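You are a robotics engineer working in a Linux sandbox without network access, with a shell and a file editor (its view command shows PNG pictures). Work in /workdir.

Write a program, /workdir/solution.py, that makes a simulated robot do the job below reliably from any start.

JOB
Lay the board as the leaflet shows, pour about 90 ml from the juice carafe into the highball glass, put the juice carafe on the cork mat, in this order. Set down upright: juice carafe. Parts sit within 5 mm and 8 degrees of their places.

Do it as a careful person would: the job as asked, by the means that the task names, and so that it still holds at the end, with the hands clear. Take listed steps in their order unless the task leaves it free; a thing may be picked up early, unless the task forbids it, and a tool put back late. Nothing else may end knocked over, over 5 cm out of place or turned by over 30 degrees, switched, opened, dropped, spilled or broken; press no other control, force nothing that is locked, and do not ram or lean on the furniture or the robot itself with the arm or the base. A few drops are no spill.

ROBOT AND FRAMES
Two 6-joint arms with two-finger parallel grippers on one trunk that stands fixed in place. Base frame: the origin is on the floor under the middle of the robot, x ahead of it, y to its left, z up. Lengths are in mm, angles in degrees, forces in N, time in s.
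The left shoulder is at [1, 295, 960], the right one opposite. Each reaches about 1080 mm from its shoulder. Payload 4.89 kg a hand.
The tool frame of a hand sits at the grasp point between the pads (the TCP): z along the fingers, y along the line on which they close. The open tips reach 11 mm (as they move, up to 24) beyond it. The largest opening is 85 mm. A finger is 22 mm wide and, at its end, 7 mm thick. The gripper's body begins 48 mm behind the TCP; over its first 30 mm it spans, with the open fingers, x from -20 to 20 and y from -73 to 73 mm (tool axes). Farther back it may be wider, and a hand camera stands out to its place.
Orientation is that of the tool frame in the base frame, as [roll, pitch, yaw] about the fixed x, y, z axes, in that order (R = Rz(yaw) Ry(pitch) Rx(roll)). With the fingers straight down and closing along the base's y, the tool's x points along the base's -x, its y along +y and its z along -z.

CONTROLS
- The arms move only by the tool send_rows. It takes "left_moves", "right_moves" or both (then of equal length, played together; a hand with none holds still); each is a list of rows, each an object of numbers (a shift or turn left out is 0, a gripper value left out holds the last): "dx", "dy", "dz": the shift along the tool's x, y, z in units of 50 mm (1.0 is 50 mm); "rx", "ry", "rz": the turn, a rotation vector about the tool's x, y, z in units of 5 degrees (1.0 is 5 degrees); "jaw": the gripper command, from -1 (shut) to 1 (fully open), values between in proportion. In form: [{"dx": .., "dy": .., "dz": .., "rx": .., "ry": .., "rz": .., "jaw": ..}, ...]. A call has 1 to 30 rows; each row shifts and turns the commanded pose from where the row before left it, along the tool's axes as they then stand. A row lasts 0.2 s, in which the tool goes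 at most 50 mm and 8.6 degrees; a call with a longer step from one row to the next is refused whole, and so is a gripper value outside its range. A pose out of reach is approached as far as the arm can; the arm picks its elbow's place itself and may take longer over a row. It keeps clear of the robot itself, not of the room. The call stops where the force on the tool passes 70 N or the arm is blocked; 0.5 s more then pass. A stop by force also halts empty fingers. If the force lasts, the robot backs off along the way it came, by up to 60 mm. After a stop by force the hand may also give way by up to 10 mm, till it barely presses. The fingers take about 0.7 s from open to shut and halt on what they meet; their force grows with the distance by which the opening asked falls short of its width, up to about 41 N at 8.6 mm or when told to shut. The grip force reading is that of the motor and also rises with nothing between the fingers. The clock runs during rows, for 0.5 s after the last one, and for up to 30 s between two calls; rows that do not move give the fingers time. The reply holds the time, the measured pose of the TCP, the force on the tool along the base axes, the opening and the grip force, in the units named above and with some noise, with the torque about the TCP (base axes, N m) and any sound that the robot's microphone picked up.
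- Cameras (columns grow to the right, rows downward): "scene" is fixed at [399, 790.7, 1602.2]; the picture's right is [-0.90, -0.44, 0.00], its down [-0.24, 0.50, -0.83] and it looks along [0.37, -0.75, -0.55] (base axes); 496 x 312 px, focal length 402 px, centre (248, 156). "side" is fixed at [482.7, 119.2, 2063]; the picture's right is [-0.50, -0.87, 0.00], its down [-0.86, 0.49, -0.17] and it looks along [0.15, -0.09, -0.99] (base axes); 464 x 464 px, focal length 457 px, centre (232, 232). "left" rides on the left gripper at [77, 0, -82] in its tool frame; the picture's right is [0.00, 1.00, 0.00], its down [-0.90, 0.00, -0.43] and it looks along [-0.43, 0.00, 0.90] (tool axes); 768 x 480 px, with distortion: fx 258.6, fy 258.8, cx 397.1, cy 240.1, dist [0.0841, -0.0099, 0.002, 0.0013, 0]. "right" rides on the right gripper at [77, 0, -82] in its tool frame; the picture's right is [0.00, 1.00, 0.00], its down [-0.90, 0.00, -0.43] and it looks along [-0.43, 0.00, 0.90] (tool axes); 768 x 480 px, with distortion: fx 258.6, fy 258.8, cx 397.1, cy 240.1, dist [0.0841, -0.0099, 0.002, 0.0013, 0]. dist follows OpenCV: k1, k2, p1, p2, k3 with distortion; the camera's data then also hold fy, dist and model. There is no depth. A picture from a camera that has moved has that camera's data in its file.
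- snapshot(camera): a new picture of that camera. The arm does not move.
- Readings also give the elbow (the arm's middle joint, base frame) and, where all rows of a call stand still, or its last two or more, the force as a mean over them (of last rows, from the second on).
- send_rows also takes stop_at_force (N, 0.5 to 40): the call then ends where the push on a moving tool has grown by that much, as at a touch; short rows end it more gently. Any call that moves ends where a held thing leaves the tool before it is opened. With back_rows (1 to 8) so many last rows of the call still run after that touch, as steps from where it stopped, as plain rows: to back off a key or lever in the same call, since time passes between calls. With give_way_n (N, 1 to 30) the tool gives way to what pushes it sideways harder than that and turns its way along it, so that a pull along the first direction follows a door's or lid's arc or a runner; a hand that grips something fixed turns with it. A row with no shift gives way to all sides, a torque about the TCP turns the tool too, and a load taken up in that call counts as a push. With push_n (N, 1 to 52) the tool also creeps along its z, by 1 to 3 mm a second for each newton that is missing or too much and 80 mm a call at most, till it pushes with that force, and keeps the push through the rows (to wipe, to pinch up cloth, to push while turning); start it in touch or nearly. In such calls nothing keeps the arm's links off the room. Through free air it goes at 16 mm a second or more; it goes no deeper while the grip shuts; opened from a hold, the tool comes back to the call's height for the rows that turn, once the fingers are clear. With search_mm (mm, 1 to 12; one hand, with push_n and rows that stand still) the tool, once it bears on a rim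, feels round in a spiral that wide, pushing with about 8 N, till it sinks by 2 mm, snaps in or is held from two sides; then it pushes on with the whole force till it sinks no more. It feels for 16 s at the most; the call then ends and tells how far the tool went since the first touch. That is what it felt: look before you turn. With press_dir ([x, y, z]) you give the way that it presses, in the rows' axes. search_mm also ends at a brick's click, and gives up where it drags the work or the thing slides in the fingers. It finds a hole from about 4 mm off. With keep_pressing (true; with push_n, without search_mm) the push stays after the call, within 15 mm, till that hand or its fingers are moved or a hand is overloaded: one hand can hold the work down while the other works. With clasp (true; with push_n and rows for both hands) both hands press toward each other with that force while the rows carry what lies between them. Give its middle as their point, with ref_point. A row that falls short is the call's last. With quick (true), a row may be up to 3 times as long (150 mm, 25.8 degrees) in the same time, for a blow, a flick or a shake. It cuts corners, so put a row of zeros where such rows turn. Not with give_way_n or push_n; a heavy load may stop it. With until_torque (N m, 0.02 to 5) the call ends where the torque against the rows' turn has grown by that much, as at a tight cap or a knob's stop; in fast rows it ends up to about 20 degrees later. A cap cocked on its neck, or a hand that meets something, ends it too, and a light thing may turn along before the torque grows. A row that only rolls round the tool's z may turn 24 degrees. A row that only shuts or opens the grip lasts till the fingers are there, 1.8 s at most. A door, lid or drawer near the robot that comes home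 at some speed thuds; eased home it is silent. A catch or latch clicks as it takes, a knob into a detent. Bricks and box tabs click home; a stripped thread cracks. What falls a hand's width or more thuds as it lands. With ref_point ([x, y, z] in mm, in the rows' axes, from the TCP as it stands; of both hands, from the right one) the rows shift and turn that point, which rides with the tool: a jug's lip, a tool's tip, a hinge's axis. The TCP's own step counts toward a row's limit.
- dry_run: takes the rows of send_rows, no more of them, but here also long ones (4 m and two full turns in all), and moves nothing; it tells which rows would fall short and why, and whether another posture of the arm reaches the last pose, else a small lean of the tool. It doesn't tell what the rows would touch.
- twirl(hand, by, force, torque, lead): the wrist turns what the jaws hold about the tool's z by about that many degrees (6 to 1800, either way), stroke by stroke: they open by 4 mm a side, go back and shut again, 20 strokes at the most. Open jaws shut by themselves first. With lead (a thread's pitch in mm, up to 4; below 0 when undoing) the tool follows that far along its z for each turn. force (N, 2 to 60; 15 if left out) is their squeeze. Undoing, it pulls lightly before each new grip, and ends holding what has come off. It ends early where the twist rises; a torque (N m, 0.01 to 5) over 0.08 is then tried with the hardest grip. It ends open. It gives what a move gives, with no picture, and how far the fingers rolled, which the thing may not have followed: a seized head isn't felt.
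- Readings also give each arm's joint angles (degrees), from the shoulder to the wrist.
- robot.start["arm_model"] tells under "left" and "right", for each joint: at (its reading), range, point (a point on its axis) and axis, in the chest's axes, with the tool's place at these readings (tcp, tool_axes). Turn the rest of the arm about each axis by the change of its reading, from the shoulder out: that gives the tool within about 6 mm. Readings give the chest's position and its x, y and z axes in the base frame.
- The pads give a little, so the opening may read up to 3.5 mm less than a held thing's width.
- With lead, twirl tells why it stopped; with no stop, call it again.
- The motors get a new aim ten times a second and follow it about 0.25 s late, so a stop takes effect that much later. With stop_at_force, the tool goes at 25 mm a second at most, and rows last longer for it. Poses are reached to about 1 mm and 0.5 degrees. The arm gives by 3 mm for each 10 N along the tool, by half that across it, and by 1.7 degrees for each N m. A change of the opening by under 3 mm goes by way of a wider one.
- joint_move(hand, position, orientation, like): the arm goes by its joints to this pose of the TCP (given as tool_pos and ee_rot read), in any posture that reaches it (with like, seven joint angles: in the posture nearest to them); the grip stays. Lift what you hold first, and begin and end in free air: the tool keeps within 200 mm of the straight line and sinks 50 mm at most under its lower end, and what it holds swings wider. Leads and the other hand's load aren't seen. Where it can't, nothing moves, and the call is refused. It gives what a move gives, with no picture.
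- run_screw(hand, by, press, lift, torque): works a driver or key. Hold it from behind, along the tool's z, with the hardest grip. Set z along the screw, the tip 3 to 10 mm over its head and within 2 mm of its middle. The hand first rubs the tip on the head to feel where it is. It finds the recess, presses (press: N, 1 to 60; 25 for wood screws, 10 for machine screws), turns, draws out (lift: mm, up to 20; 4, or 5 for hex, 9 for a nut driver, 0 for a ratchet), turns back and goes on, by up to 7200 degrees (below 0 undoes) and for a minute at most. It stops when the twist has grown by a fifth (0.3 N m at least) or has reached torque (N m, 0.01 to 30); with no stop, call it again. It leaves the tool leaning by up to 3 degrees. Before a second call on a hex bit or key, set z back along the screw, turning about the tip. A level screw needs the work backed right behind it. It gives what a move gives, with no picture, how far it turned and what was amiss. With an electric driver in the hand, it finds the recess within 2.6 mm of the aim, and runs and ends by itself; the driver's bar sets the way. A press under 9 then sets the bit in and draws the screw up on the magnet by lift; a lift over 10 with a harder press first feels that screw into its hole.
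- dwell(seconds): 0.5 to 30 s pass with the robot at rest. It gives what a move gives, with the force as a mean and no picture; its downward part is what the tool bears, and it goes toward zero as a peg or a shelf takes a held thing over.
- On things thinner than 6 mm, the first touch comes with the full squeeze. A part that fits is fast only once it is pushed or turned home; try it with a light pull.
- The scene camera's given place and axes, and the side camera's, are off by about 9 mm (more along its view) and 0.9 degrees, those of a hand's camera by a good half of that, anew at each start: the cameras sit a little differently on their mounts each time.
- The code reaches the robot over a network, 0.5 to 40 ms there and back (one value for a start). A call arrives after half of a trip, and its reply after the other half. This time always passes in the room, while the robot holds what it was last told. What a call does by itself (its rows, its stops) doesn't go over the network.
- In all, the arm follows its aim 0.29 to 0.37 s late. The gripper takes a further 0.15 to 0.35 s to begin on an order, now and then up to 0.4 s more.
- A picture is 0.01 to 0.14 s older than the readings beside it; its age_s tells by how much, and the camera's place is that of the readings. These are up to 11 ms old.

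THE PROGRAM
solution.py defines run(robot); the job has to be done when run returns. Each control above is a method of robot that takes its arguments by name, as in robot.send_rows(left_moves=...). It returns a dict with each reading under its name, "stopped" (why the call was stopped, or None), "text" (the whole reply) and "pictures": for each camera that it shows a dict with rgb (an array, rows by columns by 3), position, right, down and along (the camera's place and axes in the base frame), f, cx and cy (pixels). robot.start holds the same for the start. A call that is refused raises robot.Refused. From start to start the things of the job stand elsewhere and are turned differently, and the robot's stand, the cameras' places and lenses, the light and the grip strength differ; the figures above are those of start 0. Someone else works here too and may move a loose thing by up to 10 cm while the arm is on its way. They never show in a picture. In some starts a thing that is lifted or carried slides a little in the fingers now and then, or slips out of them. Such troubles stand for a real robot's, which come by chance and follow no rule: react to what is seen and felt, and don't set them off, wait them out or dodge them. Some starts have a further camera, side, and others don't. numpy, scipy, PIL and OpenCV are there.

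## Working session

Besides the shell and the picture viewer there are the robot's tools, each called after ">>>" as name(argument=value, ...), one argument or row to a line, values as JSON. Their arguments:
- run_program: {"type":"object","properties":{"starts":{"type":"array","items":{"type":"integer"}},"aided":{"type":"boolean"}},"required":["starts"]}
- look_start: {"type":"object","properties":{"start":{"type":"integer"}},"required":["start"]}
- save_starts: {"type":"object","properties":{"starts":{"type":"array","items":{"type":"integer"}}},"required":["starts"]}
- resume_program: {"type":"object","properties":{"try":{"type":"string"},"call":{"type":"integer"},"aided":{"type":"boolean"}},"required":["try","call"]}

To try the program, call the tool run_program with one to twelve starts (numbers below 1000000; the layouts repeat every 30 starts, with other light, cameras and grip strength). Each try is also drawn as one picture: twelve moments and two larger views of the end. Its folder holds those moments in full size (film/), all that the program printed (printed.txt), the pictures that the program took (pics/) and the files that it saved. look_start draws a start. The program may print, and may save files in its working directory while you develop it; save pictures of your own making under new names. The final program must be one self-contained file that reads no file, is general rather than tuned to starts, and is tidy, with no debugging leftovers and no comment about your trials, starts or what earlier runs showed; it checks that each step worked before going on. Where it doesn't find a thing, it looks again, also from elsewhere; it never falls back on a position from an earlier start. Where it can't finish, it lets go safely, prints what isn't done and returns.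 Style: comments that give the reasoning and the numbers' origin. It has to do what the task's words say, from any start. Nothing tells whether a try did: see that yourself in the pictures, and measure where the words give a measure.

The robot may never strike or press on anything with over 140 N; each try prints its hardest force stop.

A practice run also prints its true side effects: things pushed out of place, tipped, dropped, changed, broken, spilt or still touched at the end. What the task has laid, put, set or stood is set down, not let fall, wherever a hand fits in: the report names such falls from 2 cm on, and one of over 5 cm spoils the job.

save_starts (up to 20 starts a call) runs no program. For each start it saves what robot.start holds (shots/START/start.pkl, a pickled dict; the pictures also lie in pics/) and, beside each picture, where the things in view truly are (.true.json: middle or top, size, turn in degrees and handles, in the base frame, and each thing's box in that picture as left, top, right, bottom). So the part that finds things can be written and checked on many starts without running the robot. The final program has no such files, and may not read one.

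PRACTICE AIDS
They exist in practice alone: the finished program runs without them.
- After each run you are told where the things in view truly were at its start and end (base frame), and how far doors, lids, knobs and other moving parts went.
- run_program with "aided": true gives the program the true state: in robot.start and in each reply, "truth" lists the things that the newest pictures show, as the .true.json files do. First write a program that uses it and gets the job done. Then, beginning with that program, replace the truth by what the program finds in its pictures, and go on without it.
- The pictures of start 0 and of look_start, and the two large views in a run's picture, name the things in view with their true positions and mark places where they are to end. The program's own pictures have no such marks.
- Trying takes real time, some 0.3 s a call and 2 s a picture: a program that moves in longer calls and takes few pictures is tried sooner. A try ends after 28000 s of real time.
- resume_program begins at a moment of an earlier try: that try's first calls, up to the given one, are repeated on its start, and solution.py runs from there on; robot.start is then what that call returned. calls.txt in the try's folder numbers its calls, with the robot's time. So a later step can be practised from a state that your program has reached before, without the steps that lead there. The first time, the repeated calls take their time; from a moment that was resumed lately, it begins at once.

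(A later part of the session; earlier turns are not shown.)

```bash
cd /workdir; cat dev/parts/4_finding*; sed -n 1,75p dev/parts/1_geometry.py
```

```text
# ---------------------------------------------------------------- finding things in pictures
# A thing is known by its marks: (feature, points in its frame, weight). The feature is a colour,
# or "edge", whose points come in pairs: the ends of short pieces of line.

Sighting = namedtuple("Sighting", "score seen pose")


def line(a, b, piece=6.0):
    points = np.linspace(a, b, max(int(length(np.subtract(a, b)) / piece), 1) + 1)
    return np.stack([points[:-1], points[1:]], 1)


def loop(points):
    return np.stack([points, np.roll(points, -1, 0)], 1)


def sides(size, z, corner=0.0, piece=6.0):
    """The straight parts of a level rectangle with rounded corners."""
    x, y = size[0] / 2, size[1] / 2
    return np.vstack([line((corner - x, k * y, z), (x - corner, k * y, z), piece) for k in (-1, 1)]
                     + [line((k * x, corner - y, z), (k * x, y - corner, z), piece) for k in (-1, 1)])


def patch(half_x, half_y, z, step):
    return level_grid((-half_x, -half_y), (half_x, half_y), z, step).reshape(-1, 3)


def rim(kind, inset):
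    points = ring(ROUND[kind][0] - inset, ROUND[kind][1], 60)
    if kind == "carafe":        # the spout rises from the circle over some 30 degrees a side
        off = np.abs(np.degrees(np.arctan2(points[:, 1], points[:, 0])))
        points[:, :2] *= 1 + np.interp(off, (0, 10, 20, 30, 40), (8.2, 5.9, 2.7, 1, 0))[:, None] / 28
    return loop(points)


def on_leaflet(a, b):
    """A line on the sheet, between points given across it and up its slope."""
    return apply(turn("y", LEAFLET_LEAN), line((0, *a), (0, *b), 14.0))


MARKS = {
    "board": [("edge", sides(BOARD, BOARD[2], 14.0), 1.0),
              ("edge", np.vstack([loop(ring(GLASS_SEAT_R, BOARD[2], 40, GLASS_SEAT)),
                                  loop(ring(RAMEKIN_SEAT_R, BOARD[2], 36, RAMEKIN_SEAT)),
                                  sides(GROOVE_SIZE, BOARD[2]) + (*GROOVE, 0)]), 1.0),
              ("wood", patch(105, 45, BOARD[2], 30), 0.5)],
    "mat": [("edge", sides(MAT, MAT[2], 3.0), 1.0), ("cork", patch(40, 40, MAT[2], 20), 0.7)],
    "glass": [("edge", np.vstack([rim("glass", 0.3), rim("glass", 2.3)]), 1.0),
              ("juice", ring(9, 24, 8), 0.3), ("juice", ring(9, 85, 8), -0.2)],
    "carafe": [("edge", np.vstack([rim("carafe", 0.3), rim("carafe", 2.3)]), 1.0),
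               ("juice", ring(16, 85, 8), 0.3)],
    "tumbler": [("edge", rim("tumbler", 0.3), 1.0)],
    "ramekin": [("edge", rim("ramekin", 3.3), 1.0), ("china", ring(24.7, 34, 24), 0.3),
                ("almond", ring(8, 22, 12), 0.5)],
    "cup": [("edge", np.vstack([rim("cup", 0.2), rim("cup", 2.6)]), 1.0), ("steel", ring(20, 40, 16), 0.1)],
    "pan": [("edge", sides(np.subtract(PAN, 3), PAN[2], 12.0), 1.0),
            ("wood", patch(60, 60, PAN[2], 30), -0.5)],
    "straw": [("edge", sides((STRAW_LENGTH, 2 * STRAW_R), 0.0)[:-2], 1.0),
              ("copper", patch(88, 0, 0.0, 4), 0.6)],
    "rest": [("edge", sides(REST, 4.0), 1.0), ("wood", patch(54, 9, 6.0, 6), 1.0)],
    "leaflet": [("edge", on_leaflet((-205, 0), (205, 0)), 1.0),
                ("edge", on_leaflet((-200, 143), (200, 143)), 1.0),
                ("wood", on_leaflet((-190, 64), (-110, 64))[:, 0], 1.0),
                ("edge", np.vstack([on_leaflet((y, 10), (y, 200)) for y in (-210, -101, 0, 101, 210)]), 2.0)],
    # These two look different from each side; their marks here serve only to come upon them.
    "wedge": [("peel", ring(5, 20, 6), 1.0), ("juice", ring(5, 20, 6), 0.7)],
    "cube": [("streaks", patch(12, 12, 17.0, 3), 1.0), ("streaks", ring(30, 17.0), -1.5)],
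}
SYMMETRY = {"board": 360, "mat": 90, "pan": 90, "straw": 180, "rest": 180, "leaflet": 360,
            "carafe": 360, "wedge": 360, "cube": 90}       # the others look alike at any turn
WALLS = {"glass": (29.7,), "carafe": (28.1, 25.8), "ramekin": (25.9,)}      # radii that show as lines
SEE_THROUGH = {"cube": 200.0}     # things this far behind the ice would be taken for its lines


def cube_marks(eye):
    """Through each face show the cube's far edges, drawn nearer by refraction (index 1.5).

    A line that runs on past the cube, as the counter's seam does, counts against it."""
    half, lines, onward = CUBE / 2, [], []
    for axis, sign in product(range(3), (-1, 1)):
        normal, first, second = sign * np.roll(np.eye(3), -axis, 0)
        middle = half * (UP + normal)
        ray = (middle - eye) / length(middle - eye)
        facing = -ray @ normal
        if facing > 0.12:
            first, second = [way if way @ ray > 0 else -way for way in (first, second)]
            u, v = [half - 1 - 21 * (ray @ way) / np.sqrt(1.25 + facing ** 2) for way in (first, second)]
            corner = middle + u * first + v * second
            for way, off in ((second, v), (first, u)):
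                lines.append(line(corner, corner - (10 + off) * way, 2.0))
                onward += [line(corner + (20 * end - off) * way, corner + (32 * end - off) * way, 3.0)
                           for end in (-1, 1)]
    lines, onward = np.vstack(lines), np.vstack(onward)
    return [("edge", lines, 1.0), ("streaks", lines.mean(1), 1.0), ("streaks", onward.mean(1), -2.0)]


def wedge_marks(eye):
    """The wedge's outline as seen from the eye, with fruit inside it and none outside."""
    points = SURFACE["wedge"]
    ray = (points.mean(0) - eye) / length(points.mean(0) - eye)
    first = np.cross(ray, (0.36, 0.48, 0.8))
    flat = (points - eye) @ np.c_[first, np.cross(ray, first)] / ((points - eye) @ ray)[:, None]
    hull = points[cv2.convexHull(np.float32(flat), returnPoints=False).ravel()]
    lines = np.vstack([line(a, b, 3.0) for a, b in loop(hull)])
    outward = np.cross(lines[:, 1] - lines[:, 0], ray)
    outward *= 2.0 / length(outward)[:, None]
    return [("edge", lines, 1.0), ("fruit", lines.mean(1) - outward, 1.0),
            ("fruit", lines.mean(1) + outward, -1.0)]


def straw_marks(eye):
    """The straw's outline faces the eye; seen aslant, its round ends reach beyond its axis."""
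    arc, ends = np.linspace(-36, 36, 5), []
    for x in (-STRAW_LENGTH / 2, STRAW_LENGTH / 2):
        across = STRAW_R * np.c_[sin(arc), cos(arc) * np.sign(1 - eye[0] / x)]
        ends.append(loop(np.c_[x + 0 * arc, across])[:-1])
    facing = turn("x", np.degrees(np.arctan2(-eye[1], eye[2])))
    return [(feature, apply(facing, points), weight)
            for feature, points, weight in (*MARKS["straw"], ("edge", np.vstack(ends), 0.4))]


def marks_of(kind, eye):
    """The marks as they show from an eye, which is given in the thing's frame."""
    by_side = {"cube": cube_marks, "wedge": wedge_marks, "straw": straw_marks}
    return by_side[kind](eye) if kind in by_side else MARKS[kind]


def marks_in_hand(kind, eye):
    """The holding hand sees a vessel's rim too much aslant to go by, so walls and foot count too."""
    if kind not in WALLS:
        return marks_of(kind, eye)
    facing, walls = turn("z", np.angle(eye @ (1, 1j, 0), True)), []
    for radius, side in product(WALLS[kind], (-1, 1)):      # where the line of sight grazes them
        x = radius ** 2 / max(length(eye[:2]), radius)
        walls.append(line(8 * UP, 0.7 * ROUND[kind][1] * UP) + (x, side * np.sqrt(radius ** 2 - x ** 2), 0))
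    foot = loop(ring(WALLS[kind][0], 3.5))
    return [("edge", np.vstack([rim(kind, 0.3), rim(kind, 3.2 if kind == "ramekin" else 2.3)]), 1.0),
            ("edge", apply(facing, np.vstack(walls)), 0.5),
            ("edge", apply(facing, foot[foot[:, :, 0].min(1) > x]), 0.5)]


def sample_blurred(image, pixels, sigma):
    low = np.clip(pixels.reshape(-1, 2).min(0) - 3 * sigma, 0, np.subtract(image.shape[1::-1], 2)).astype(int)
    high = np.maximum(pixels.reshape(-1, 2).max(0) + 3 * sigma, low).astype(int) + 2
    part = np.float32(image[low[1]:high[1], low[0]:high[0]])
    return sample(blur(part, sigma) if sigma > 0.4 else part, pixels - low)


def about(point, vector):
    return shift(*point) @ spin(vector) @ shift(*-point)


def on_level(kind):
    """The moves of a thing that stays level; a unit of each shifts its outline by about 1 mm."""
    turning = 57.3 / length(SURFACE[kind][:, :2]).max() * {"carafe": 3}.get(kind, kind in SYMMETRY)
    return lambda pose, by: shift(*by[:2]) @ about(pose[:3, 3], by[2] * turning * UP) @ pose


def in_fingers(kind, tool, pivot):
    """The moves of a thing between the pads, as far as the hand's camera can tell them.

    Each may slide along its axis. The tipped carafe also swings about the fingertips, and the
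    ramekin may sit off the pads' middle."""
    def moved(pose, by):
        held_at, closing, up = apply(pose, pivot), tool[:3, 1], pose[:3, 2]
        slide = by[0] * up + 0.5 * by[1] * (kind == "ramekin") * np.cross(up, closing)
        return shift(*slide) @ about(held_at - 10 * up, 0.7 * by[1] * (kind == "carafe") * closing) @ pose
    return moved


def agreement(kind, pose, views, others, moved, marked, offsets, softness):
    """How well the marks show (about 1 at best) for each offset from the pose, and how much
    of the thing the best view sees."""
    nudged = [moved(pose, unit) for unit in np.eye(3)]
    sums, counts, seen = {}, {}, 0.0
    for view in views:
        distance = length(view.eye() - apply(pose, SURFACE[kind].mean(0)))
        sigma = softness * view.camera.focal[0] / distance
        marks = marked(kind, apply(np.linalg.inv(pose), view.eye()))
        middles = [points.mean(1) if feature == "edge" else points for feature, points, _ in marks]
        shown = view.shows(apply(pose, np.vstack(middles)), others, SEE_THROUGH.get(kind, 0.0))
        shown = np.split(shown, np.cumsum([len(points) for points in middles]))
        seen = max(seen, shown[0].mean())
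        for k, (feature, points, _) in enumerate(marks):
            if not shown[k].any():
                continue
            here, *there = view.pixels(np.array([apply(p, middles[k][shown[k]]) for p in (pose, *nudged)]))
            pixels = here + np.tensordot(offsets, np.array(there) - here, 1)
            if feature == "edge":
                way = np.diff(view.pixels(apply(pose, points[shown[k]])), axis=1)[:, 0] @ (1, 1j)
                way = (way / np.maximum(abs(way), 1e-6)) ** 2
                values = (sample_blurred(view.edges, pixels, sigma) * np.c_[way.real, way.imag]).sum(2)
            else:
                values = sample_blurred(view.colours[feature], pixels, sigma) / 255
            trust = (300 / distance) ** 2 / len(points)
            sums[k] = sums.get(k, 0) + trust * values.sum(1)
            counts[k] = counts.get(k, 0.25) + trust * shown[k].sum()
    weights = [weight for _, _, weight in marks]
    total = sum((weights[k] * sums[k] / counts[k] for k in sums), np.zeros(len(offsets)))
    return total / sum(w for w in weights if w > 0), seen


def in_the_way(things, points):
    """What may hide these points of a thing: not the board, if the thing is on it or in it."""
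    return [thing for thing in things if thing.kind != "board" or points[..., 2].min() < COUNTER + SEAT - 1]


def fit(kind, pose, views, others=(), steps=(2.0, 0.8, 0.25), moved=None, marked=marks_of):
    """Shift and turn the pose, by ever finer steps, to where the marks agree best."""
    moved = moved or on_level(kind)
    others = in_the_way(others, apply(pose, SURFACE[kind]))
    grid = np.array(list(product(range(-3, 4), repeat=3)), float)
    outline = apply(pose, MARKS[kind][0][1])
    views = [view for view in views if view.at(view.free, outline).any()]
    if not views:
        return Sighting(0.0, 0.0, pose)
    for step in steps:
        scores, seen = agreement(kind, pose, views, others, moved, marked, grid * step, 0.6 * step)
        best = (scores - 1e-4 * length(grid)).argmax()
        pose = moved(pose, grid[best] * step)
    return Sighting(scores[best], seen, pose)


def plan_of(feature, plane, views, others, beyond):
    """A feature as the views together show it on a level plane."""
    total, count = 0.0, 0.15
    for view in views:
        pixels = np.float32(view.pixels(plane))
        if feature == "edge":
            values = sample(blur(view.edges, 1.2), pixels).view(np.complex64)[..., 0]
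            way = np.sqrt(values)
            along_x, along_y = np.gradient(pixels.view(np.complex64)[..., 0])
            way = (way * along_y.conj()).imag - 1j * (way * along_x.conj()).imag
            values = abs(values) * (way / (abs(way) + 1e-9)) ** 2
        else:
            values = sample(blur(view.colours[feature], 1.2), pixels) / 255
        coarse = plane[::2, ::2]
        trust = view.shows(coarse, others, beyond) * np.minimum(350 / length(coarse - view.eye()), 1) ** 2
        trust = cv2.erode(np.kron(trust, np.ones((2, 2)))[:len(plane), :plane.shape[1]], disc(1))
        total, count = total + trust * values, count + trust
    return total / count


def guesses(kind, area, z, views, others, count):
    """The likeliest poses in the area for a thing at height z, by its level marks."""
    marks = [mark for mark in MARKS[kind] if np.ptp(mark[1][..., 2]) < 1]
    size = max(length(points[..., :2]).max() for _, points, _ in marks)
    step = max(3.0, size / 30)
    plane = level_grid(area.min(0)[:2] - size, area.max(0)[:2] + size, z, step)
    plans = {key: plan_of(key[0], plane + key[1] * UP, views, in_the_way(others, plane),
                          SEE_THROUGH.get(kind, 0.0))
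             for key in {(feature, points.flat[2]) for feature, points, _ in marks}}
    half = int(size / step) + 2
    best, best_yaw = np.full(plane.shape[:2], -np.inf), np.zeros(plane.shape[:2])
    for yaw in np.arange(0, SYMMETRY.get(kind, 1) if marks[0][0] == "edge" else 1, 110 * step / size):
        score = 0.0
        for feature, points, weight in marks:
            flat = apply(turn("z", yaw), points) @ (1, 1j, 0)
            values = np.ones(len(flat))
            if feature == "edge":
                flat, values = flat.mean(1), np.exp(2j * np.angle(flat[:, 1] - flat[:, 0]))
            stencil = np.zeros((2 * half + 1,) * 2, complex)
            cells = np.round([flat.real / step, flat.imag / step]).astype(int) + half
            np.add.at(stencil, tuple(cells), values * weight / len(values))
            for part in (np.real, np.imag) if feature == "edge" else (np.real,):
                score = score + cv2.filter2D(np.float32(part(plans[feature, points.flat[2]])), -1,
                                             np.float32(part(stencil)), borderType=cv2.BORDER_CONSTANT)
        best_yaw[score > best] = yaw
        best = np.maximum(best, score)
    outline = ConvexHull(area[:, :2]).equations
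    best[(plane[..., :2] @ outline[:, :2].T + outline[:, 2]).max(2) > 10] = -np.inf
    poses = []
    for _ in range(count):
        cell = np.unravel_index(best.argmax(), best.shape)
        poses.append(placed(*plane[cell], best_yaw[cell]))
        best[length(plane - plane[cell]) < 26] = -np.inf
    return poses


def ground(point, things):
    """The height of whatever a small thing would lie on at this point."""
    for thing in things:
        size, top = {"pan": (PAN, PAN_FLOOR), "board": (BOARD, BOARD[2]),
                     "mat": (MAT, MAT[2])}.get(thing.kind, ((0, 0), 0))
        if np.all(np.abs(apply(np.linalg.inv(thing.pose), point)[:2]) < np.array(size[:2]) / 2):
            return COUNTER + top
    return COUNTER


def on_rim(vessel, yaw):
    """The wedge with its notch on a vessel's rim, on the side given by yaw."""
    radius, height = ROUND[vessel.kind]
    return placed(*vessel.pose[:3, 3], yaw) @ shift(radius - 1.5, 0, height - NOTCH)


def ways_to_lie(kind, guess, things):
    """The poses that a guess stands for: what its level marks cannot tell apart."""
    x, y, _ = spot = guess[:3, 3]
    levels = {ground(spot + aside, things) for aside in ring(20, 0, 8)}     # near an edge, either one
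    if kind == "cube":
        return [placed(x, y, z, yaw) for z in levels for yaw in (0, 30, 60)]
    if kind == "wedge":
        return ([placed(x, y, z, yaw) @ resting(kind, turn("x", -roll) @ shift(z=-20)) for z in levels
                 for roll in (0, WEDGE_LYING, WEDGE_UPTURNED) for yaw in range(0, 360 if roll else 180, 30)]
                + [on_rim(thing, np.angle((spot - thing.pose[:3, 3]) @ (1, 1j, 0), True))
                   for thing in things if thing.kind in ("cup", "glass") and apart(guess, thing.pose) < 50])
    z = ground(spot, things)
    if kind == "straw":
        return [placed(x, y, height, yaw_of(guess)) for height in (z + STRAW_R, COUNTER + STRAW_ON_REST)]
    if kind in ("glass", "ramekin", "carafe"):
        return [placed(x, y, height, yaw_of(guess)) for height in {z, min(z, COUNTER + SEAT)}]
    return [guess, guess @ turn("z", 180)] if kind == "board" else [guess]


def best_first(sightings):
    return sorted(sightings, key=lambda sighting: -sighting.score)


def find(kind, area, views, others):
    """The best sightings of a kind of thing in the area, the best first."""
    # On the counter, on the board or the rest, and for the wedge also up on the glass.
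    heights = {"straw": (STRAW_R, STRAW_ON_REST), "glass": (0, SEAT + 3), "ramekin": (0, SEAT + 3),
               "wedge": (0, BOARD[2], SEAT + ROUND["glass"][1] - NOTCH)}.get(kind, (0,))
    count = {"cube": 16, "wedge": 2, "cup": 6, "rest": 6}.get(kind, 3)
    coarse = (4.0, 2.0) if kind == "wedge" else (2.5,)     # what shows of the peel may be far off its middle
    sightings = []
    for guess in [g for z in heights for g in guesses(kind, area, COUNTER + z, views, others, count)]:
        rough = best_first(fit(kind, pose, views, others, coarse) for pose in ways_to_lie(kind, guess, others))
        sightings += best_first(fit(kind, s.pose, views, others) for s in rough[:1 + len(rough) // 3][:6])[:1]
    if kind in ("cup", "rest", "cube"):     # the edges of the board and the pan look much like these
        sightings = [s for s in sightings if abs(ground(s.pose[:3, 3], others) - s.pose[2, 3]) < 1]
    if kind in ("cube", *ROUND):    # neither stands inside a vessel
        sightings = [s for s in sightings if all(apart(s.pose, thing.pose) > ROUND[thing.kind][0] + 10
                                                 for thing in others if thing.kind in ROUND)]

    def weight(sighting):       # a few marks agree by chance more easily than all of them
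        if kind == "cube" and sum(fit(kind, sighting.pose, [view], others, (0.1,)).score > 0.17
                                  for view in views) < 2:
            return 0.35         # in one picture alone, any dark line can pass for ice
        return min(sighting.seen + 0.4, 1.0)
    return best_first(s._replace(score=s.score * weight(s)) for s in sightings)


def juice_level(carafe, view):
    """Height of the juice in the upright carafe: where its far wall stops being red all across.

    Returns None if it does not do so sharply."""
    heights = np.arange(15.0, 125.0, 0.25)
    away = np.angle((carafe[:3, 3] - view.eye()) @ (1, 1j, 0), True)
    wall = apply(placed(*carafe[:3, 3], away - 60), ring(CARAFE_BORE, 0.0, 120)[:41])
    crimson = view.tones[1] - view.tones[2]         # wood, cork and peel are as yellow as they are red
    red = np.percentile(view.at(crimson, wall + heights[:, None, None] * UP), 20, axis=1)
    # A reflection on the surface is passed over, since there is red again beyond it.
    red = np.maximum.accumulate(np.clip(red, 0, 0.6)[::-1])[::-1]
    level = np.argmax(red < red[0] / 2)
    return heights[level] if level > 8 and red[level - 8] - red[level:][:9].min() > 0.12 else None
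"""Lay the serving board as the leaflet shows, pour 90 ml of juice, put the carafe on the mat.

The leaflet's steps: the highball glass into the larger recess, four ice cubes into the glass,
the orange wedge onto the rim (pointing at the board's nearer end), the almond ramekin into the
smaller recess, the straw into the groove.

The hand cameras are calibrated on the veins of the marble, and every thing is found by fitting
its known shape to their pictures. Each grip is chosen among many for reach and clearance, the
thing and its place are looked at again just before they are touched, and each step is checked.
Lengths are in mm, angles in degrees, forces in N; a pose is a 4 x 4 matrix in the base frame.
"""
from collections import Counter, namedtuple
from contextlib import suppress
from copy import copy
from functools import cached_property, lru_cache
from itertools import combinations, product

import cv2
import numpy as np
from scipy.optimize import least_squares
from scipy.spatial import ConvexHull
from scipy.spatial.transform import Rotation

HANDS = ("left", "right")
UP = np.array([0.0, 0.0, 1.0])
CUBES, POUR_ML = 4, 90.0

# The furniture and the things, as measured in calibrated close-ups and by touch.
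COUNTER = 945.0                  # height of the counter's top
WORK_RADIUS = 580.0              # the counter is searched this far around the board
BOARD = (240.0, 130.0, 22.0)
SEAT = 15.0                      # floors of the recesses and the groove, over the counter
GLASS_SEAT, GLASS_SEAT_R = (-50.0, 16.0), 31.4      # in the board's frame
RAMEKIN_SEAT, RAMEKIN_SEAT_R = (62.0, 16.0), 27.8
GROOVE, GROOVE_SIZE = (0.0, -46.0), (187.0, 12.0)
MAT = (100.0, 100.0, 5.0)
PAN, PAN_FLOOR = (150.0, 150.0, 26.0), 4.0
REST = (120.0, 28.0, 21.0)
STRAW_LENGTH, STRAW_R, STRAW_ON_REST = 180.0, 4.0, 20.0
CUBE = 28.0
GLASS_FLOOR = 12.0               # the thickness of the glass's base
WEDGE = (58.0, 23.0, 31.0)       # along its straight edge, across the peel, edge to peel
WEDGE_LYING = 69.0               # its roll when it lies on a cut face
WEDGE_UPTURNED = 169.5           # and when it rests on its peel
NOTCH = 17.5                     # how deep a rim goes into the wedge
SPOUT = 36.0                     # the carafe's lip, from its axis
CARAFE_BORE = 25.8               # its inner radius
LEAFLET, LEAFLET_LEAN = (420.0, 306.0), 30.0
ROUND = {                        # outer radius and height of what is round
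    "glass": (29.5, 145.0), "carafe": (29.0, 145.0), "ramekin": (26.0, 34.0),
    "cup": (27.0, 40.0), "tumbler": (44.5, 115.0),
}


class Failed(Exception):
    """A step did not work; the message says what was seen or felt."""


class Lost(Exception):
    """Something is not to be found on the counter, from any side."""


# ---------------------------------------------------------------- poses

def shift(x=0.0, y=0.0, z=0.0):
    pose = np.eye(4)
    pose[:3, 3] = x, y, z
    return pose


def spin(vector):
    """The turn about a rotation vector."""
    pose = np.eye(4)
    pose[:3, :3] = cv2.Rodrigues(np.radians(np.asarray(vector, float)))[0]
    return pose
```

```bash
cd /workdir; ls runs | tail -5; ls runs/028* ; cat dev/pics.py; cat dev/build.sh; cat runs/028*/*357*/printed.txt 2>/dev/null | head -30
```

```text
028_start355
028_start356
028_start357
028_start358
028_start359
runs/028_start350:
calls.txt
film
film.png
pics
printed.txt
solution.py

runs/028_start351:
calls.txt
film
film.png
pics
printed.txt
solution.py

runs/028_start352:
calls.txt
film
film.png
pics
printed.txt
solution.py

runs/028_start353:
calls.txt
film
film.png
pics
printed.txt
solution.py

runs/028_start354:
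calls.txt
film
film.png
pics
printed.txt
solution.py

runs/028_start355:
calls.txt
film
film.png
pics
printed.txt
solution.py

runs/028_start356:
calls.txt
film
film.png
pics
printed.txt
solution.py

runs/028_start357:
calls.txt
film
film.png
pics
printed.txt
solution.py

runs/028_start358:
calls.txt
film
film.png
pics
printed.txt
solution.py

runs/028_start359:
calls.txt
film
film.png
pics
printed.txt
solution.py
import sys,glob,json,cv2,numpy as np
# pics.py START FROM TO [scale] : pictures of an unaided try, by call number
d=sorted(glob.glob('/workdir/runs/*_start'+sys.argv[1]))[-1]; F=[f for f in sorted(glob.glob(d+'/pics/*.png')) if '/000_' not in f]
C=[int(l.split()[0]) for l in open(d+'/calls.txt') if 'snapshot' in l]; assert len(C)==len(F),(len(C),len(F))
ims=[]; crop=len(sys.argv)>4
for n,f in zip(C,F):
    if int(sys.argv[2])<=n<=int(sys.argv[3]):
        im=cv2.imread(f); im=im[40:400,270:530].copy() if crop else cv2.resize(im,None,fx=.45,fy=.45,interpolation=cv2.INTER_AREA); cv2.putText(im,str(n),(4,18),0,.6,(0,255,0),2); ims.append(im)
k=6 if crop else 4
while len(ims)%k: ims.append(0*ims[0])
cv2.imwrite('/workdir/v/show.png',np.vstack([np.hstack(ims[i:i+k]) for i in range(0,len(ims),k)]))
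#!/bin/sh
cd /workdir
if [ "$1" = final ]; then cat dev/parts/*.py > solution.py
elif [ "$1" = drop ]; then cat dev/parts/*.py dev/logtail.py dev/drop.py > solution.py; echo "DROP_KINDS = '$2'.split(',')" >> solution.py
else cat dev/parts/*.py dev/logtail.py > solution.py; fi
python3 -m py_compile solution.py && wc -l solution.py
```

```bash
cd /workdir; cat runs/028_start357/printed.txt | head -8; grep -n "jaw" runs/028_start357/calls.txt | cut -c1-150 | head -40; wc -l runs/028_start357/calls.txt; head -3 runs/028_start357/calls.txt
```

```text
Once more: the left arm stopped on its way: stopped in row 8 (left hand): the held thing left the tool; the commanded pose is now the measured one.
Once more: no grip took the wedge from where it lay.
Once more: no grip took the wedge from where it lay.
Once more: no grip took the wedge from where it lay.
Once more: no grip took the wedge from where it lay.
Once more: no grip took the wedge from where it lay.
Once more: no grip took the wedge from where it lay.
Once more: no grip took the wedge from where it lay.
369 runs/028_start357/calls.txt
1 2.8 s send_rows
2 5.9 s send_rows
3 6.8 s send_rows
```

View /workdir/runs/028_start357/film.png

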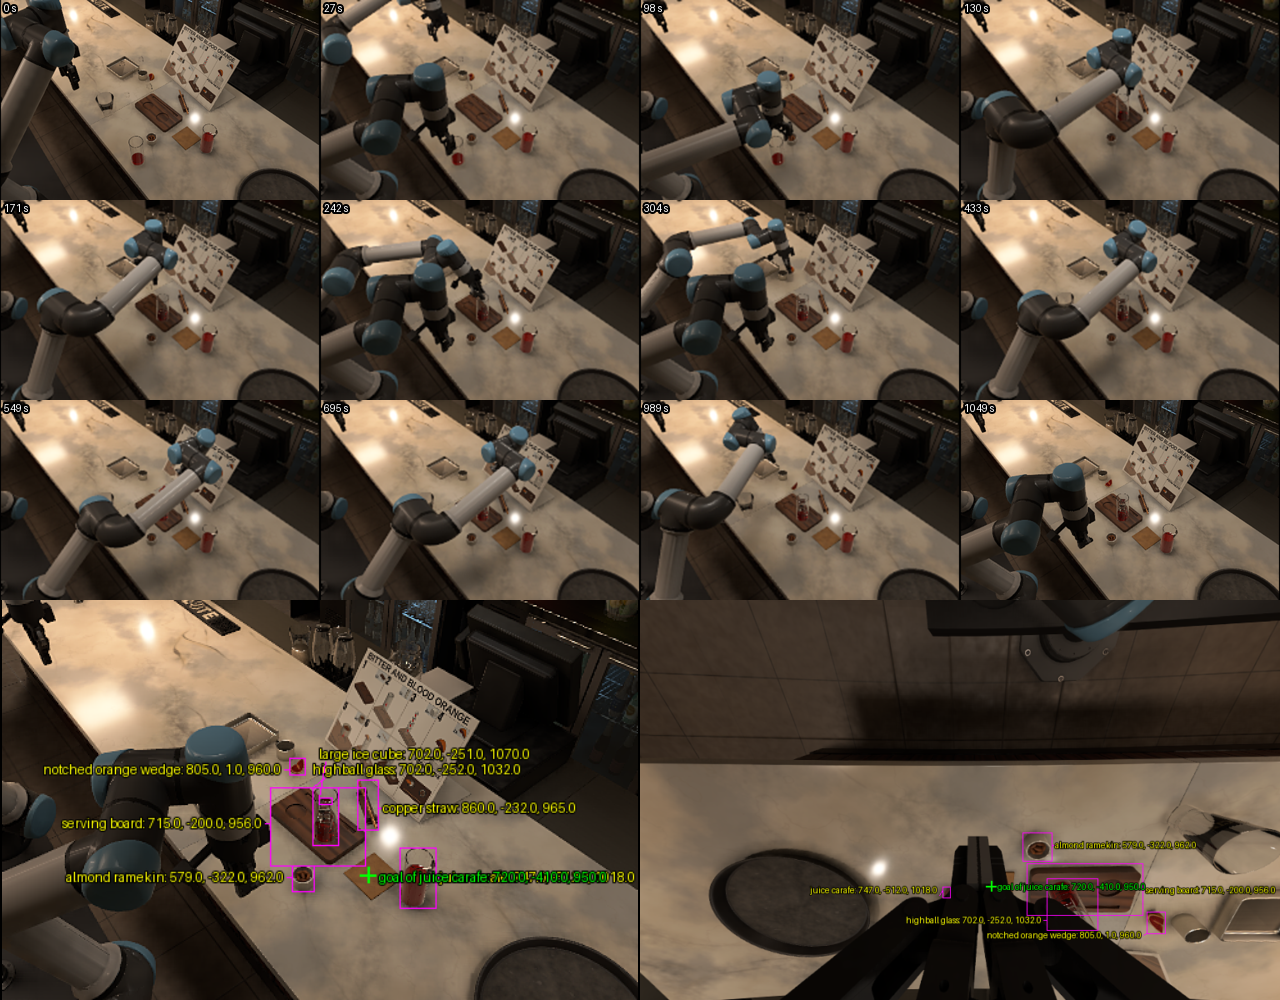

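```bash
cd /workdir; grep snapshot runs/028_start357/calls.txt | tr '\n' ';' | cut -c1-2500; python3 dev/pics.py 357 175 262
```

```text
4 6.8 s snapshot;7 11.3 s snapshot;10 16.2 s snapshot;13 22.0 s snapshot;16 27.0 s snapshot;19 31.0 s snapshot;23 38.5 s snapshot;26 43.0 s snapshot;29 47.6 s snapshot;32 53.4 s snapshot;35 58.4 s snapshot;38 62.4 s snapshot;41 98.5 s snapshot;49 114.9 s snapshot;53 122.3 s snapshot;57 126.7 s snapshot;61 134.4 s snapshot;69 152.6 s snapshot;73 159.1 s snapshot;77 163.8 s snapshot;82 176.0 s snapshot;90 194.7 s snapshot;94 201.0 s snapshot;98 205.8 s snapshot;103 216.4 s snapshot;111 236.0 s snapshot;115 242.5 s snapshot;119 246.8 s snapshot;123 253.5 s snapshot;131 272.3 s snapshot;135 278.9 s snapshot;139 283.2 s snapshot;143 291.6 s snapshot;155 313.4 s snapshot;158 317.3 s snapshot;161 320.4 s snapshot;169 355.9 s snapshot;172 359.9 s snapshot;175 365.2 s snapshot;185 407.6 s snapshot;188 411.5 s snapshot;191 417.1 s snapshot;201 463.3 s snapshot;204 467.2 s snapshot;207 472.6 s snapshot;217 522.4 s snapshot;220 526.3 s snapshot;223 531.6 s snapshot;233 577.7 s snapshot;236 581.6 s snapshot;239 585.2 s snapshot;249 631.7 s snapshot;252 635.7 s snapshot;255 639.2 s snapshot;265 686.5 s snapshot;268 690.4 s snapshot;271 695.7 s snapshot;281 745.1 s snapshot;284 749.0 s snapshot;287 752.6 s snapshot;297 798.3 s snapshot;300 802.2 s snapshot;303 807.6 s snapshot;313 853.8 s snapshot;316 857.7 s snapshot;319 863.0 s snapshot;329 909.4 s snapshot;332 913.4 s snapshot;335 916.9 s snapshot;345 963.4 s snapshot;348 967.4 s snapshot;351 972.7 s snapshot;361 1020.2 s snapshot;364 1024.2 s snapshot;367 1029.5 s snapshot;
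```

View /workdir/v/show.png

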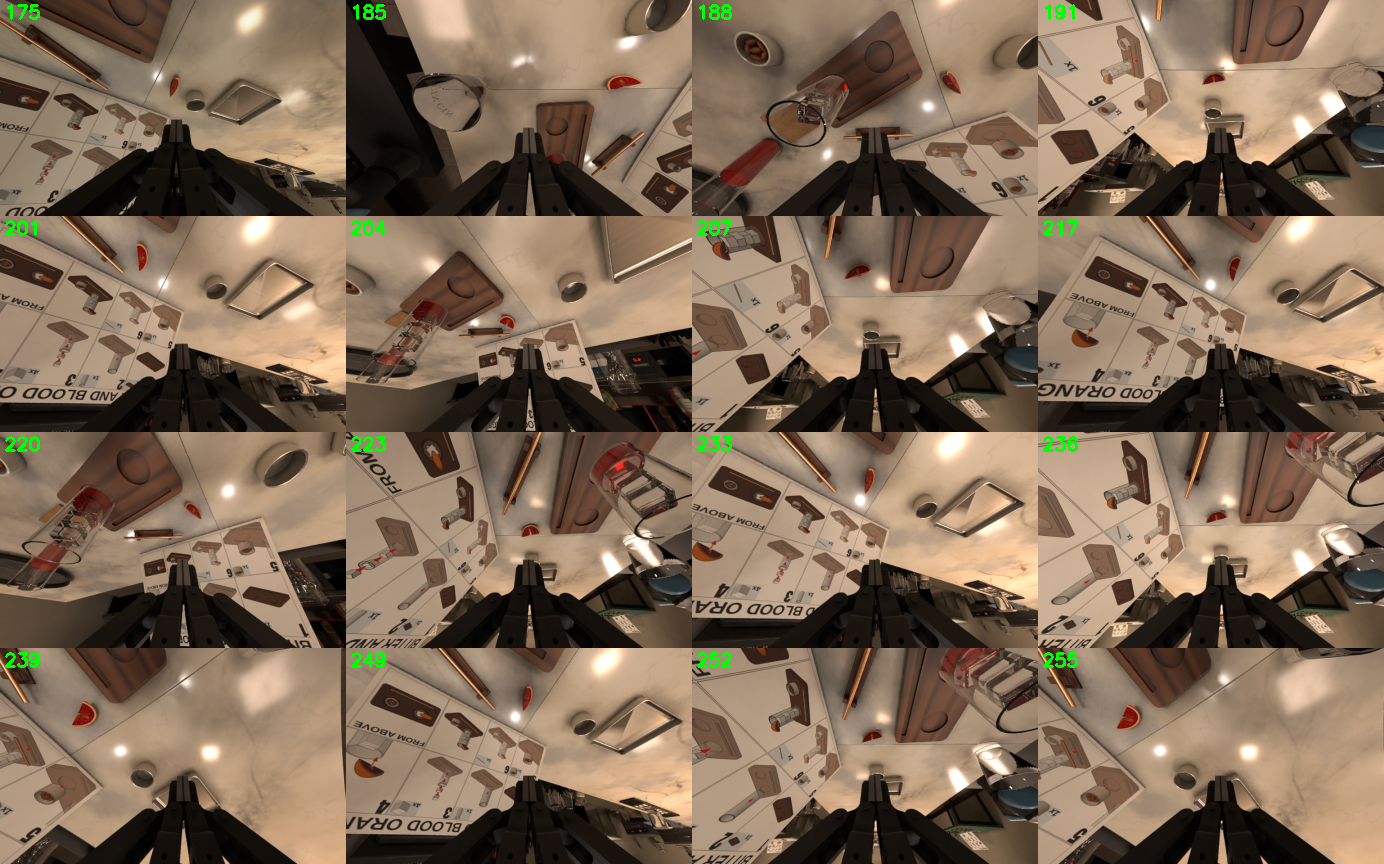

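```bash
cd /workdir; sed -n 140,156p runs/028_start357/calls.txt | tr '\n' ';'; python3 dev/pics.py 357 140 161; diff dev/parts_upgrip/7_planning.py dev/parts/7_planning.py | grep -n -i -B1 -A3 "upturned" | head -60; grep -n -i -A8 "upturned" dev/parts_upgrip/8_job.py | head -50
```

```text
140 287.7 s send_rows;141 290.7 s send_rows;142 291.6 s send_rows;143 291.6 s snapshot;144 294.6 s send_rows;145 299.4 s send_rows;146 300.7 s send_rows;147 301.5 s send_rows;148 304.2 s send_rows;149 306.6 s send_rows;150 308.1 s send_rows;151 309.3 s send_rows;152 310.1 s send_rows;153 312.5 s send_rows;154 313.4 s send_rows;155 313.4 s snapshot;156 316.4 s send_rows;2-< # how far under that they may reach; lift: what takes it clear of the board, the pan or a rim;
3:< # roll: how it is set aside. An upturned wedge falls on its side once it is rolled by 45 degrees.
4-< Hold = namedtuple("Hold", "width before squeeze after height below lift tilts roll", defaults=[0])
5----
6-> # how far under that they may reach; lift: what takes it clear of the board, the pan or a rim.
--
9-<     "lying wedge": Hold(55.0, 66, 52.8, 65, 2.0, 1.5, 55, (0, -12, 12), WEDGE_LYING),
10:<     "upturned wedge": Hold(55.0, 68, 52.0, 65, 0, 12, 45, (-25, 25, -35, 35, -45, 45), 112),
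11----
12->     "lying wedge": Hold(55.0, 66, 52.8, 65, 2.0, 1.5, 55, (0, -12, 12)),
13-21a20
--
17----
18:>     """The name of the hold that suits a thing in this pose; there is none for an upturned wedge."""
19-51a51
20->         ways = ((0, 3, 0), (0, 8, 0.6), (-9, 4, 0.7), (9, 4, 0.7), (-18, 5, 3), (18, 5, 3))
21-53,56c53
--
23-<                   for yaw in (90, -90)]
24:<     elif name == "upturned wedge":  # by its tips too
25-<         frames = [(turn("x", 180) @ turn("z", 90), 0)]
26----
27->                   for askew, y, cost in ways for yaw in (90, -90)]
--
51-> 
52:>         An upturned wedge is best pushed across its edge, so that it falls on its side."""
53->         points, others, options = thing.surface(), self.room.besides(thing), []
54:>         under, upturned = supports(thing, others), posture(thing.kind, thing.pose) == "upturned wedge"
55->         height = max(points[:, 2].max() - 16, points[:, 2].min() + 2.5)
56->         tips = np.array([turn("z", yaw) @ pinch(SHUT, tilt)
57->                          for yaw, tilt in product(range(0, 360, 45), SHUT.tilts)])
--
66->                          + self.in_and_out(hand, ends, 0, 0, under, others)
67:>                          + 40 / gaps[-1] + 4 * upturned * cos(heading) ** 2)
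68->                 options += [(cost, hand, *tools) for cost, *tools in zip(costs, starts, ends) if cost < np.inf]
69->         return options
70-> 
77:        if name == "upturned wedge":
78-            spots = self.planner.free_spots(thing, turn("x", -HOLDS[name].roll), self.planner.within_both, 4)
79-            return self.planner.onto(thing, spots)
80-        if name == "lying wedge":
81-            return self.to_other_hand(thing)
82-        if thing.kind == "carafe" and not self.done("juice"):
83-            return self.over_glass(thing)
84-        base, goals = self.places(thing.kind)
85-        return self.planner.onto(thing, goals, [base])
--
434:            if load and (load.kind != kind or self.taken[hand].hold is HOLDS["upturned wedge"]):
435-                return self.set_aside(hand)
436-            if load and self.taken[hand].hold is HOLDS["lying wedge"]:
437-                return self.hand_over(hand)
438-            if load:
439-                return self.pour(hand) if step == "juice" else self.put(hand)
440-        for thing in list(self.room.things) if step == "glass" else []:
441-            if thing.kind in ("cube", "wedge", "ramekin", "straw", "carafe") and thing not in self.foreseen:
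442-                self.fetch_forward(thing)
```

View /workdir/v/show.png

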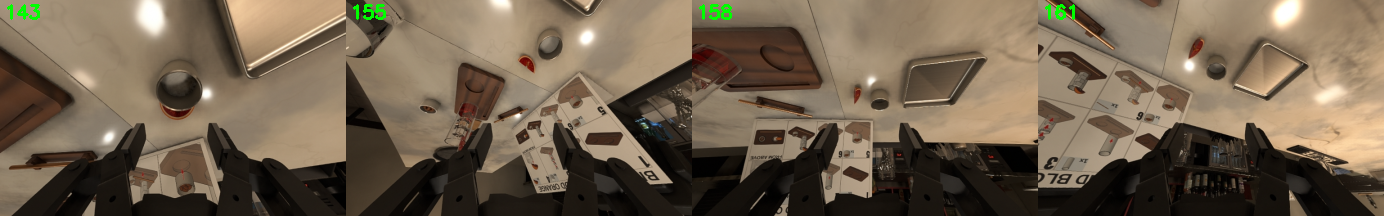

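```bash
cd /workdir; cat dev/logtail.py; cat dev/trace.py; cat dev/t_swing.py | head -30; sed -n 150,224p dev/parts/1_geometry.py; dev/build.sh
```

```text
# ======== development only: log of pictures, readings and truth
import pickle as _pickle, time as _time, traceback as _tb
class _Spy:
    def __init__(s, robot):
        s._r = robot; s.start = robot.start; s.Refused = robot.Refused; s.log = []; s.last = robot.start; s.n = 0; s.over = False
        s._keep('start', {}, robot.start)
    def _keep(s, name, kw, r):
        e = {k: v for k, v in r.items() if k not in ('pictures', 'text')}
        e['call'] = name; e['n'] = s.n; e['cpu'] = _time.process_time(); s.n += 1
        e['kw'] = {k: (len(v) if k.endswith('moves') else v) for k, v in kw.items()}
        e['rows'] = {k: v for k, v in kw.items() if k.endswith('moves')}
        if JOBS: e['aim'] = dict(JOBS[0].arms.aim)
        if JOBS and name == 'snapshot':
            e['belief'] = [(t.kind, t.pose, t.in_hand) for t in JOBS[0].things]
            e['held'] = {h: t and (t.kind, t.in_hand) for h, t in JOBS[0].held.items()}
        e['where'] = [f.name for f in _tb.extract_stack()[:-2] if 'solution' in f.filename or f.filename.startswith('<')]
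        e['pictures'] = {c: dict(p, rgb=cv2.imencode('.png', p['rgb'])[1]) for c, p in (r.get('pictures') or {}).items() if name in ('start', 'snapshot')}
        s.log.append(e); s.last = r
    def __getattr__(s, name):
        def call(**kw):
            if s.over: raise KeyboardInterrupt
            r = DROP(s, name, kw) or getattr(s._r, name)(**kw); s._keep(name, kw, r); s.over |= r.get('time', 0) > 1500; return r
        return call
JOBS = []
DROP = lambda *a: None
_init = Room.__init__
def _init2(s, *a): _init(s, *a); JOBS.append(s)
Room.__init__ = _init2
_print = print
def print(*a):
    SPY.log.append(dict(call='print', n=SPY.n - 1, text=' '.join(map(str, a)), kw={}, where=[]))
    SPY.over |= sum(e['call'] == 'print' for e in SPY.log) > 18
    if not SPY.log[-1]['text'].endswith(': drop.'): _print('[%d]' % (SPY.n - 1), SPY.log[-1]['text'].replace('Once more: the ', '').replace(' where it had been', '')[:100])
_run = run
AFTER = lambda: None
def run(robot):
    global SPY
    SPY = spy = _Spy(robot); t = _time.time()
    try: _run(spy); AFTER()
    except KeyboardInterrupt: pass
    finally:
        _pickle.dump(spy.log, open('log.pkl', 'wb'))
        _print('real %.0f cpu %.0f sim %.0f calls %d' % (_time.time() - t, _time.process_time(), [e['time'] for e in spy.log if 'time' in e][-1], spy.n))
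exec(open('/workdir/dev/lib.py').read())
s=int(sys.argv[1]); a,b=int(sys.argv[2]),int(sys.argv[3]); kinds=sys.argv[4].split(',') if len(sys.argv)>4 else []
L=readlog(rundir(s,int(os.environ['RUN']) if 'RUN' in os.environ else None)); h='left'
for e in L:
    if e['call']=='print':
        if a<=e['n']<=b: print('   >>',e['text'])
        continue
    for H in HANDS:
        if H+'_moves' in e['kw'] or e['kw'].get('camera')==H: h=H
    if not a<=e['n']<=b: continue
    o='%d %s '%(e['n'],'/'.join(w for w in e['where'] if w not in('<module>','run','work','send','follow','step','_run_code','_run_module_code','run_path','_run_module_as_main','call'))[-34:])
    if e['call']=='snapshot':
        o+='SNAP'
        for t in true_things(e.get('truth',[])):
            if t.kind in kinds and (t.kind!='cube' or apart(t.pose,P)<120): o+=' %s%s y%.0f'%(t.kind,t.pose[:3,3].round(1),yaw_of(t.pose))
    elif h+'_tool_pos' in e:
        P=tool_of(e,h); ly=lean_and_yaw(P)
        o+='%s%s t%.0f %s l%.0f y%.0f w%.1f g%.0f F%s'%(h[0].upper(),e['kw'].get(h+'_moves',''),e['time'],P[:3,3].round(1),length(ly[0]),ly[1],e[h+'_width'],e[h+'_gripper_force'],np.round(e[h+'_ft_force'],1))
        if e.get('stopped'): o+=' STOP '+e['stopped'][:70]
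        if e.get('heard'): o+=' HEARD %s'%e['heard']
    print(' '.join(o.split()))
exec(open('/workdir/dev/lib.py').read())
R=[]
for d in sorted(glob.glob('runs/%s_start*'%sys.argv[1])):
    try: L=readlog(d)
    except Exception: continue
    rows=[]; last=None; other_sl=0; ref={}
    for e in L[1:]:
        if e['call']=='snapshot':
            for h,H in (e.get('held') or {}).items():
                if not H: ref.pop(h,0); continue
                P=tool_of(last,h); T=[t for t in e['truth'] if KINDS.get(t['name'])==H[0]]
                if not T: continue
                t=min(T,key=lambda t:length(t['centre']-P[:3,3])); c=apply(np.linalg.inv(P),t['centre'])
                if H[0]=='carafe' and 'pour' in e['where']: rows.append((c,np.linalg.inv(H[1]),last[h+'_gripper_force'],last[h+'_width'],t['tilt'],last[h+'_ft_force'][2]))
                elif H[0] in('cube','glass','ramekin'): other_sl+=length(c-apply(H[1],UP*t['size'][2]/2))>4
        elif 'left_width' in e: last=e
    if rows:
        l,a=lean_and_yaw(rows[0][1])
        R.append((rows[0][2],'%s g%.0f w%.1f l%.0f az%.0f F%.1f mv%s tilt%s o%d %s'%(d[5:].replace('_start',':'),rows[0][2],rows[0][3],length(l),abs(a),rows[0][5],[round(length(r[0]-rows[0][0])) for r in rows[2:5]],[r[4] for r in rows[2:4]],other_sl,[e['text'][7:9] for e in L if e['call']=='print' and 'Poured' in e['text']])))
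for _,r in sorted(R): print(r.replace(', ',',').replace("'",''))
REACH = 1040.0                   # on the counter, from the first joint's axis
WIDE_OPEN = 85.0
PAD_HALF = 11.0


def solve_arm(base, poses):
    """Joint angles (elbow up) for tool poses, and balls (x, y, z, radius) that cover the links.

    A pose beyond reach comes out with the elbow at 0, which is out of range."""
    side = np.sign(base[1])
    wrist = poses[:, :3, 3] - TOOL_LENGTH * poses[:, :3, 2] - base
    out = np.sqrt(np.maximum(wrist[:, 0] ** 2 + wrist[:, 1] ** 2 - WRIST_SIDE ** 2, 1.0))
    heading = np.arctan2(wrist[:, 1], wrist[:, 0]) + np.arctan2(side * WRIST_SIDE, out)
    ahead = np.stack([np.cos(heading), np.sin(heading), 0 * out], 1)
    left = np.cross(UP, ahead)
    in_plane = np.stack([ahead, left, UP + 0 * left], 1) @ poses[:, :3, :3]
    x, z = in_plane[:, :, 0].T, in_plane[:, :, 2].T
    bend = np.arccos(np.clip(-side * z[1], -1, 1))
    pitch = np.arctan2(-z[0], -z[2])
    c, s = np.cos(pitch), np.sin(pitch)
    roll = np.arctan2(np.cos(bend) * (s * x[0] + c * x[2]) - side * np.sin(bend) * x[1],
                      s * x[2] - c * x[0])
    far, high = out - WRIST_LINK * c, wrist[:, 2] + WRIST_LINK * s
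    elbow = np.arccos(np.clip((far ** 2 + high ** 2 - UPPER_ARM ** 2 - FOREARM ** 2)
                              / (2 * UPPER_ARM * FOREARM), -1, 1))
    shoulder = np.arctan2(far, high) - np.arctan2(FOREARM * np.sin(elbow),
                                                  UPPER_ARM + FOREARM * np.cos(elbow))
    joints = np.degrees(np.stack([-side * heading, shoulder, elbow,
                                  shoulder + elbow - pitch, bend, roll], 1))

    def point(forward, inward, up):
        return base + forward[:, None] * ahead - side * inward * left + up[:, None] * UP

    ef, eh = UPPER_ARM * np.sin(shoulder), UPPER_ARM * np.cos(shoulder)
    balls = [(point(k * ef, 138, k * eh), 62) for k in (0.6, 0.8, 1.0)]
    balls += [(point(ef + k * (far - ef), 7, eh + k * (high - eh)), 62 if k < 0.3 else 46)
              for k in np.linspace(0, 1, 9)]
    balls += [(point(far, inward, high), 48) for inward in (-15, 50, 95, WRIST_SIDE)]
    balls += [(point(far + k * c, WRIST_SIDE, high - k * s), 48) for k in (-20, 50)]
    return joints, np.stack([np.c_[p, np.full(len(p), r)] for p, r in balls], 1)


def in_range(joints):
    return np.all((joints > JOINT_LOW) & (joints < JOINT_HIGH), -1)


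def tip_reach(opening):
    """How far the fingertips stand beyond the TCP: they swing on links 57 mm long."""
    return np.sqrt(57.15 ** 2 - (opening / 2 - 5.5) ** 2) - 32.55


@lru_cache(maxsize=None)
def hand_balls(opening):
    """Balls (x, y, z, radius) in the tool frame: bare points on the fingers, coarser behind."""
    tip, pad = tip_reach(opening), opening / 2
    finger = [(x, pad + y, tip - z, 0) for x, y, z in
              product((-PAD_HALF, -4, 4, PAD_HALF), (0, 7.5), (0,))]
    finger += [(x, pad + y, tip - z, 0) for x, y, z in
               product((-PAD_HALF, PAD_HALF), (0, 7.5), (9, 18, 27, 36))]
    finger += [(x, pad + 14, tip - z, 0) for x, z in product((-7, 0, 7), (5, 15, 25, 35))]
    for x in (-8, 8):
        finger.append((x, pad + 12, tip - 48, 11))
        finger += [(x, pad + 21 + k * (40 - 0.85 * pad - 5), tip - 52 - k * (tip + 24), 13)
                   for k in (0, 0.33, 0.67, 1)]
    finger += [(0, 20, -68, 20), (0, 35, -90, 22)]
    body = [(0, 0, -68, 20), (82, 0, -96, 23), (55, 0, -112, 12), (-36, 0, -98, 25)]
    body += [(0, 0, -z, 43) for z in (120, 150, 180, 210, 240, 265)]
    return np.vstack([finger, np.array(finger) * [1, -1, 1, 1], body])


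def carried(poses, balls):
    """Balls given in the tool frame, at each of the poses."""
    centres = balls[:, :3] @ poses[:, :3, :3].transpose(0, 2, 1) + poses[:, None, :3, 3]
    return np.concatenate([centres, np.broadcast_to(balls[:, 3:], centres.shape[:2] + (1,))], 2)

2244 solution.py
```

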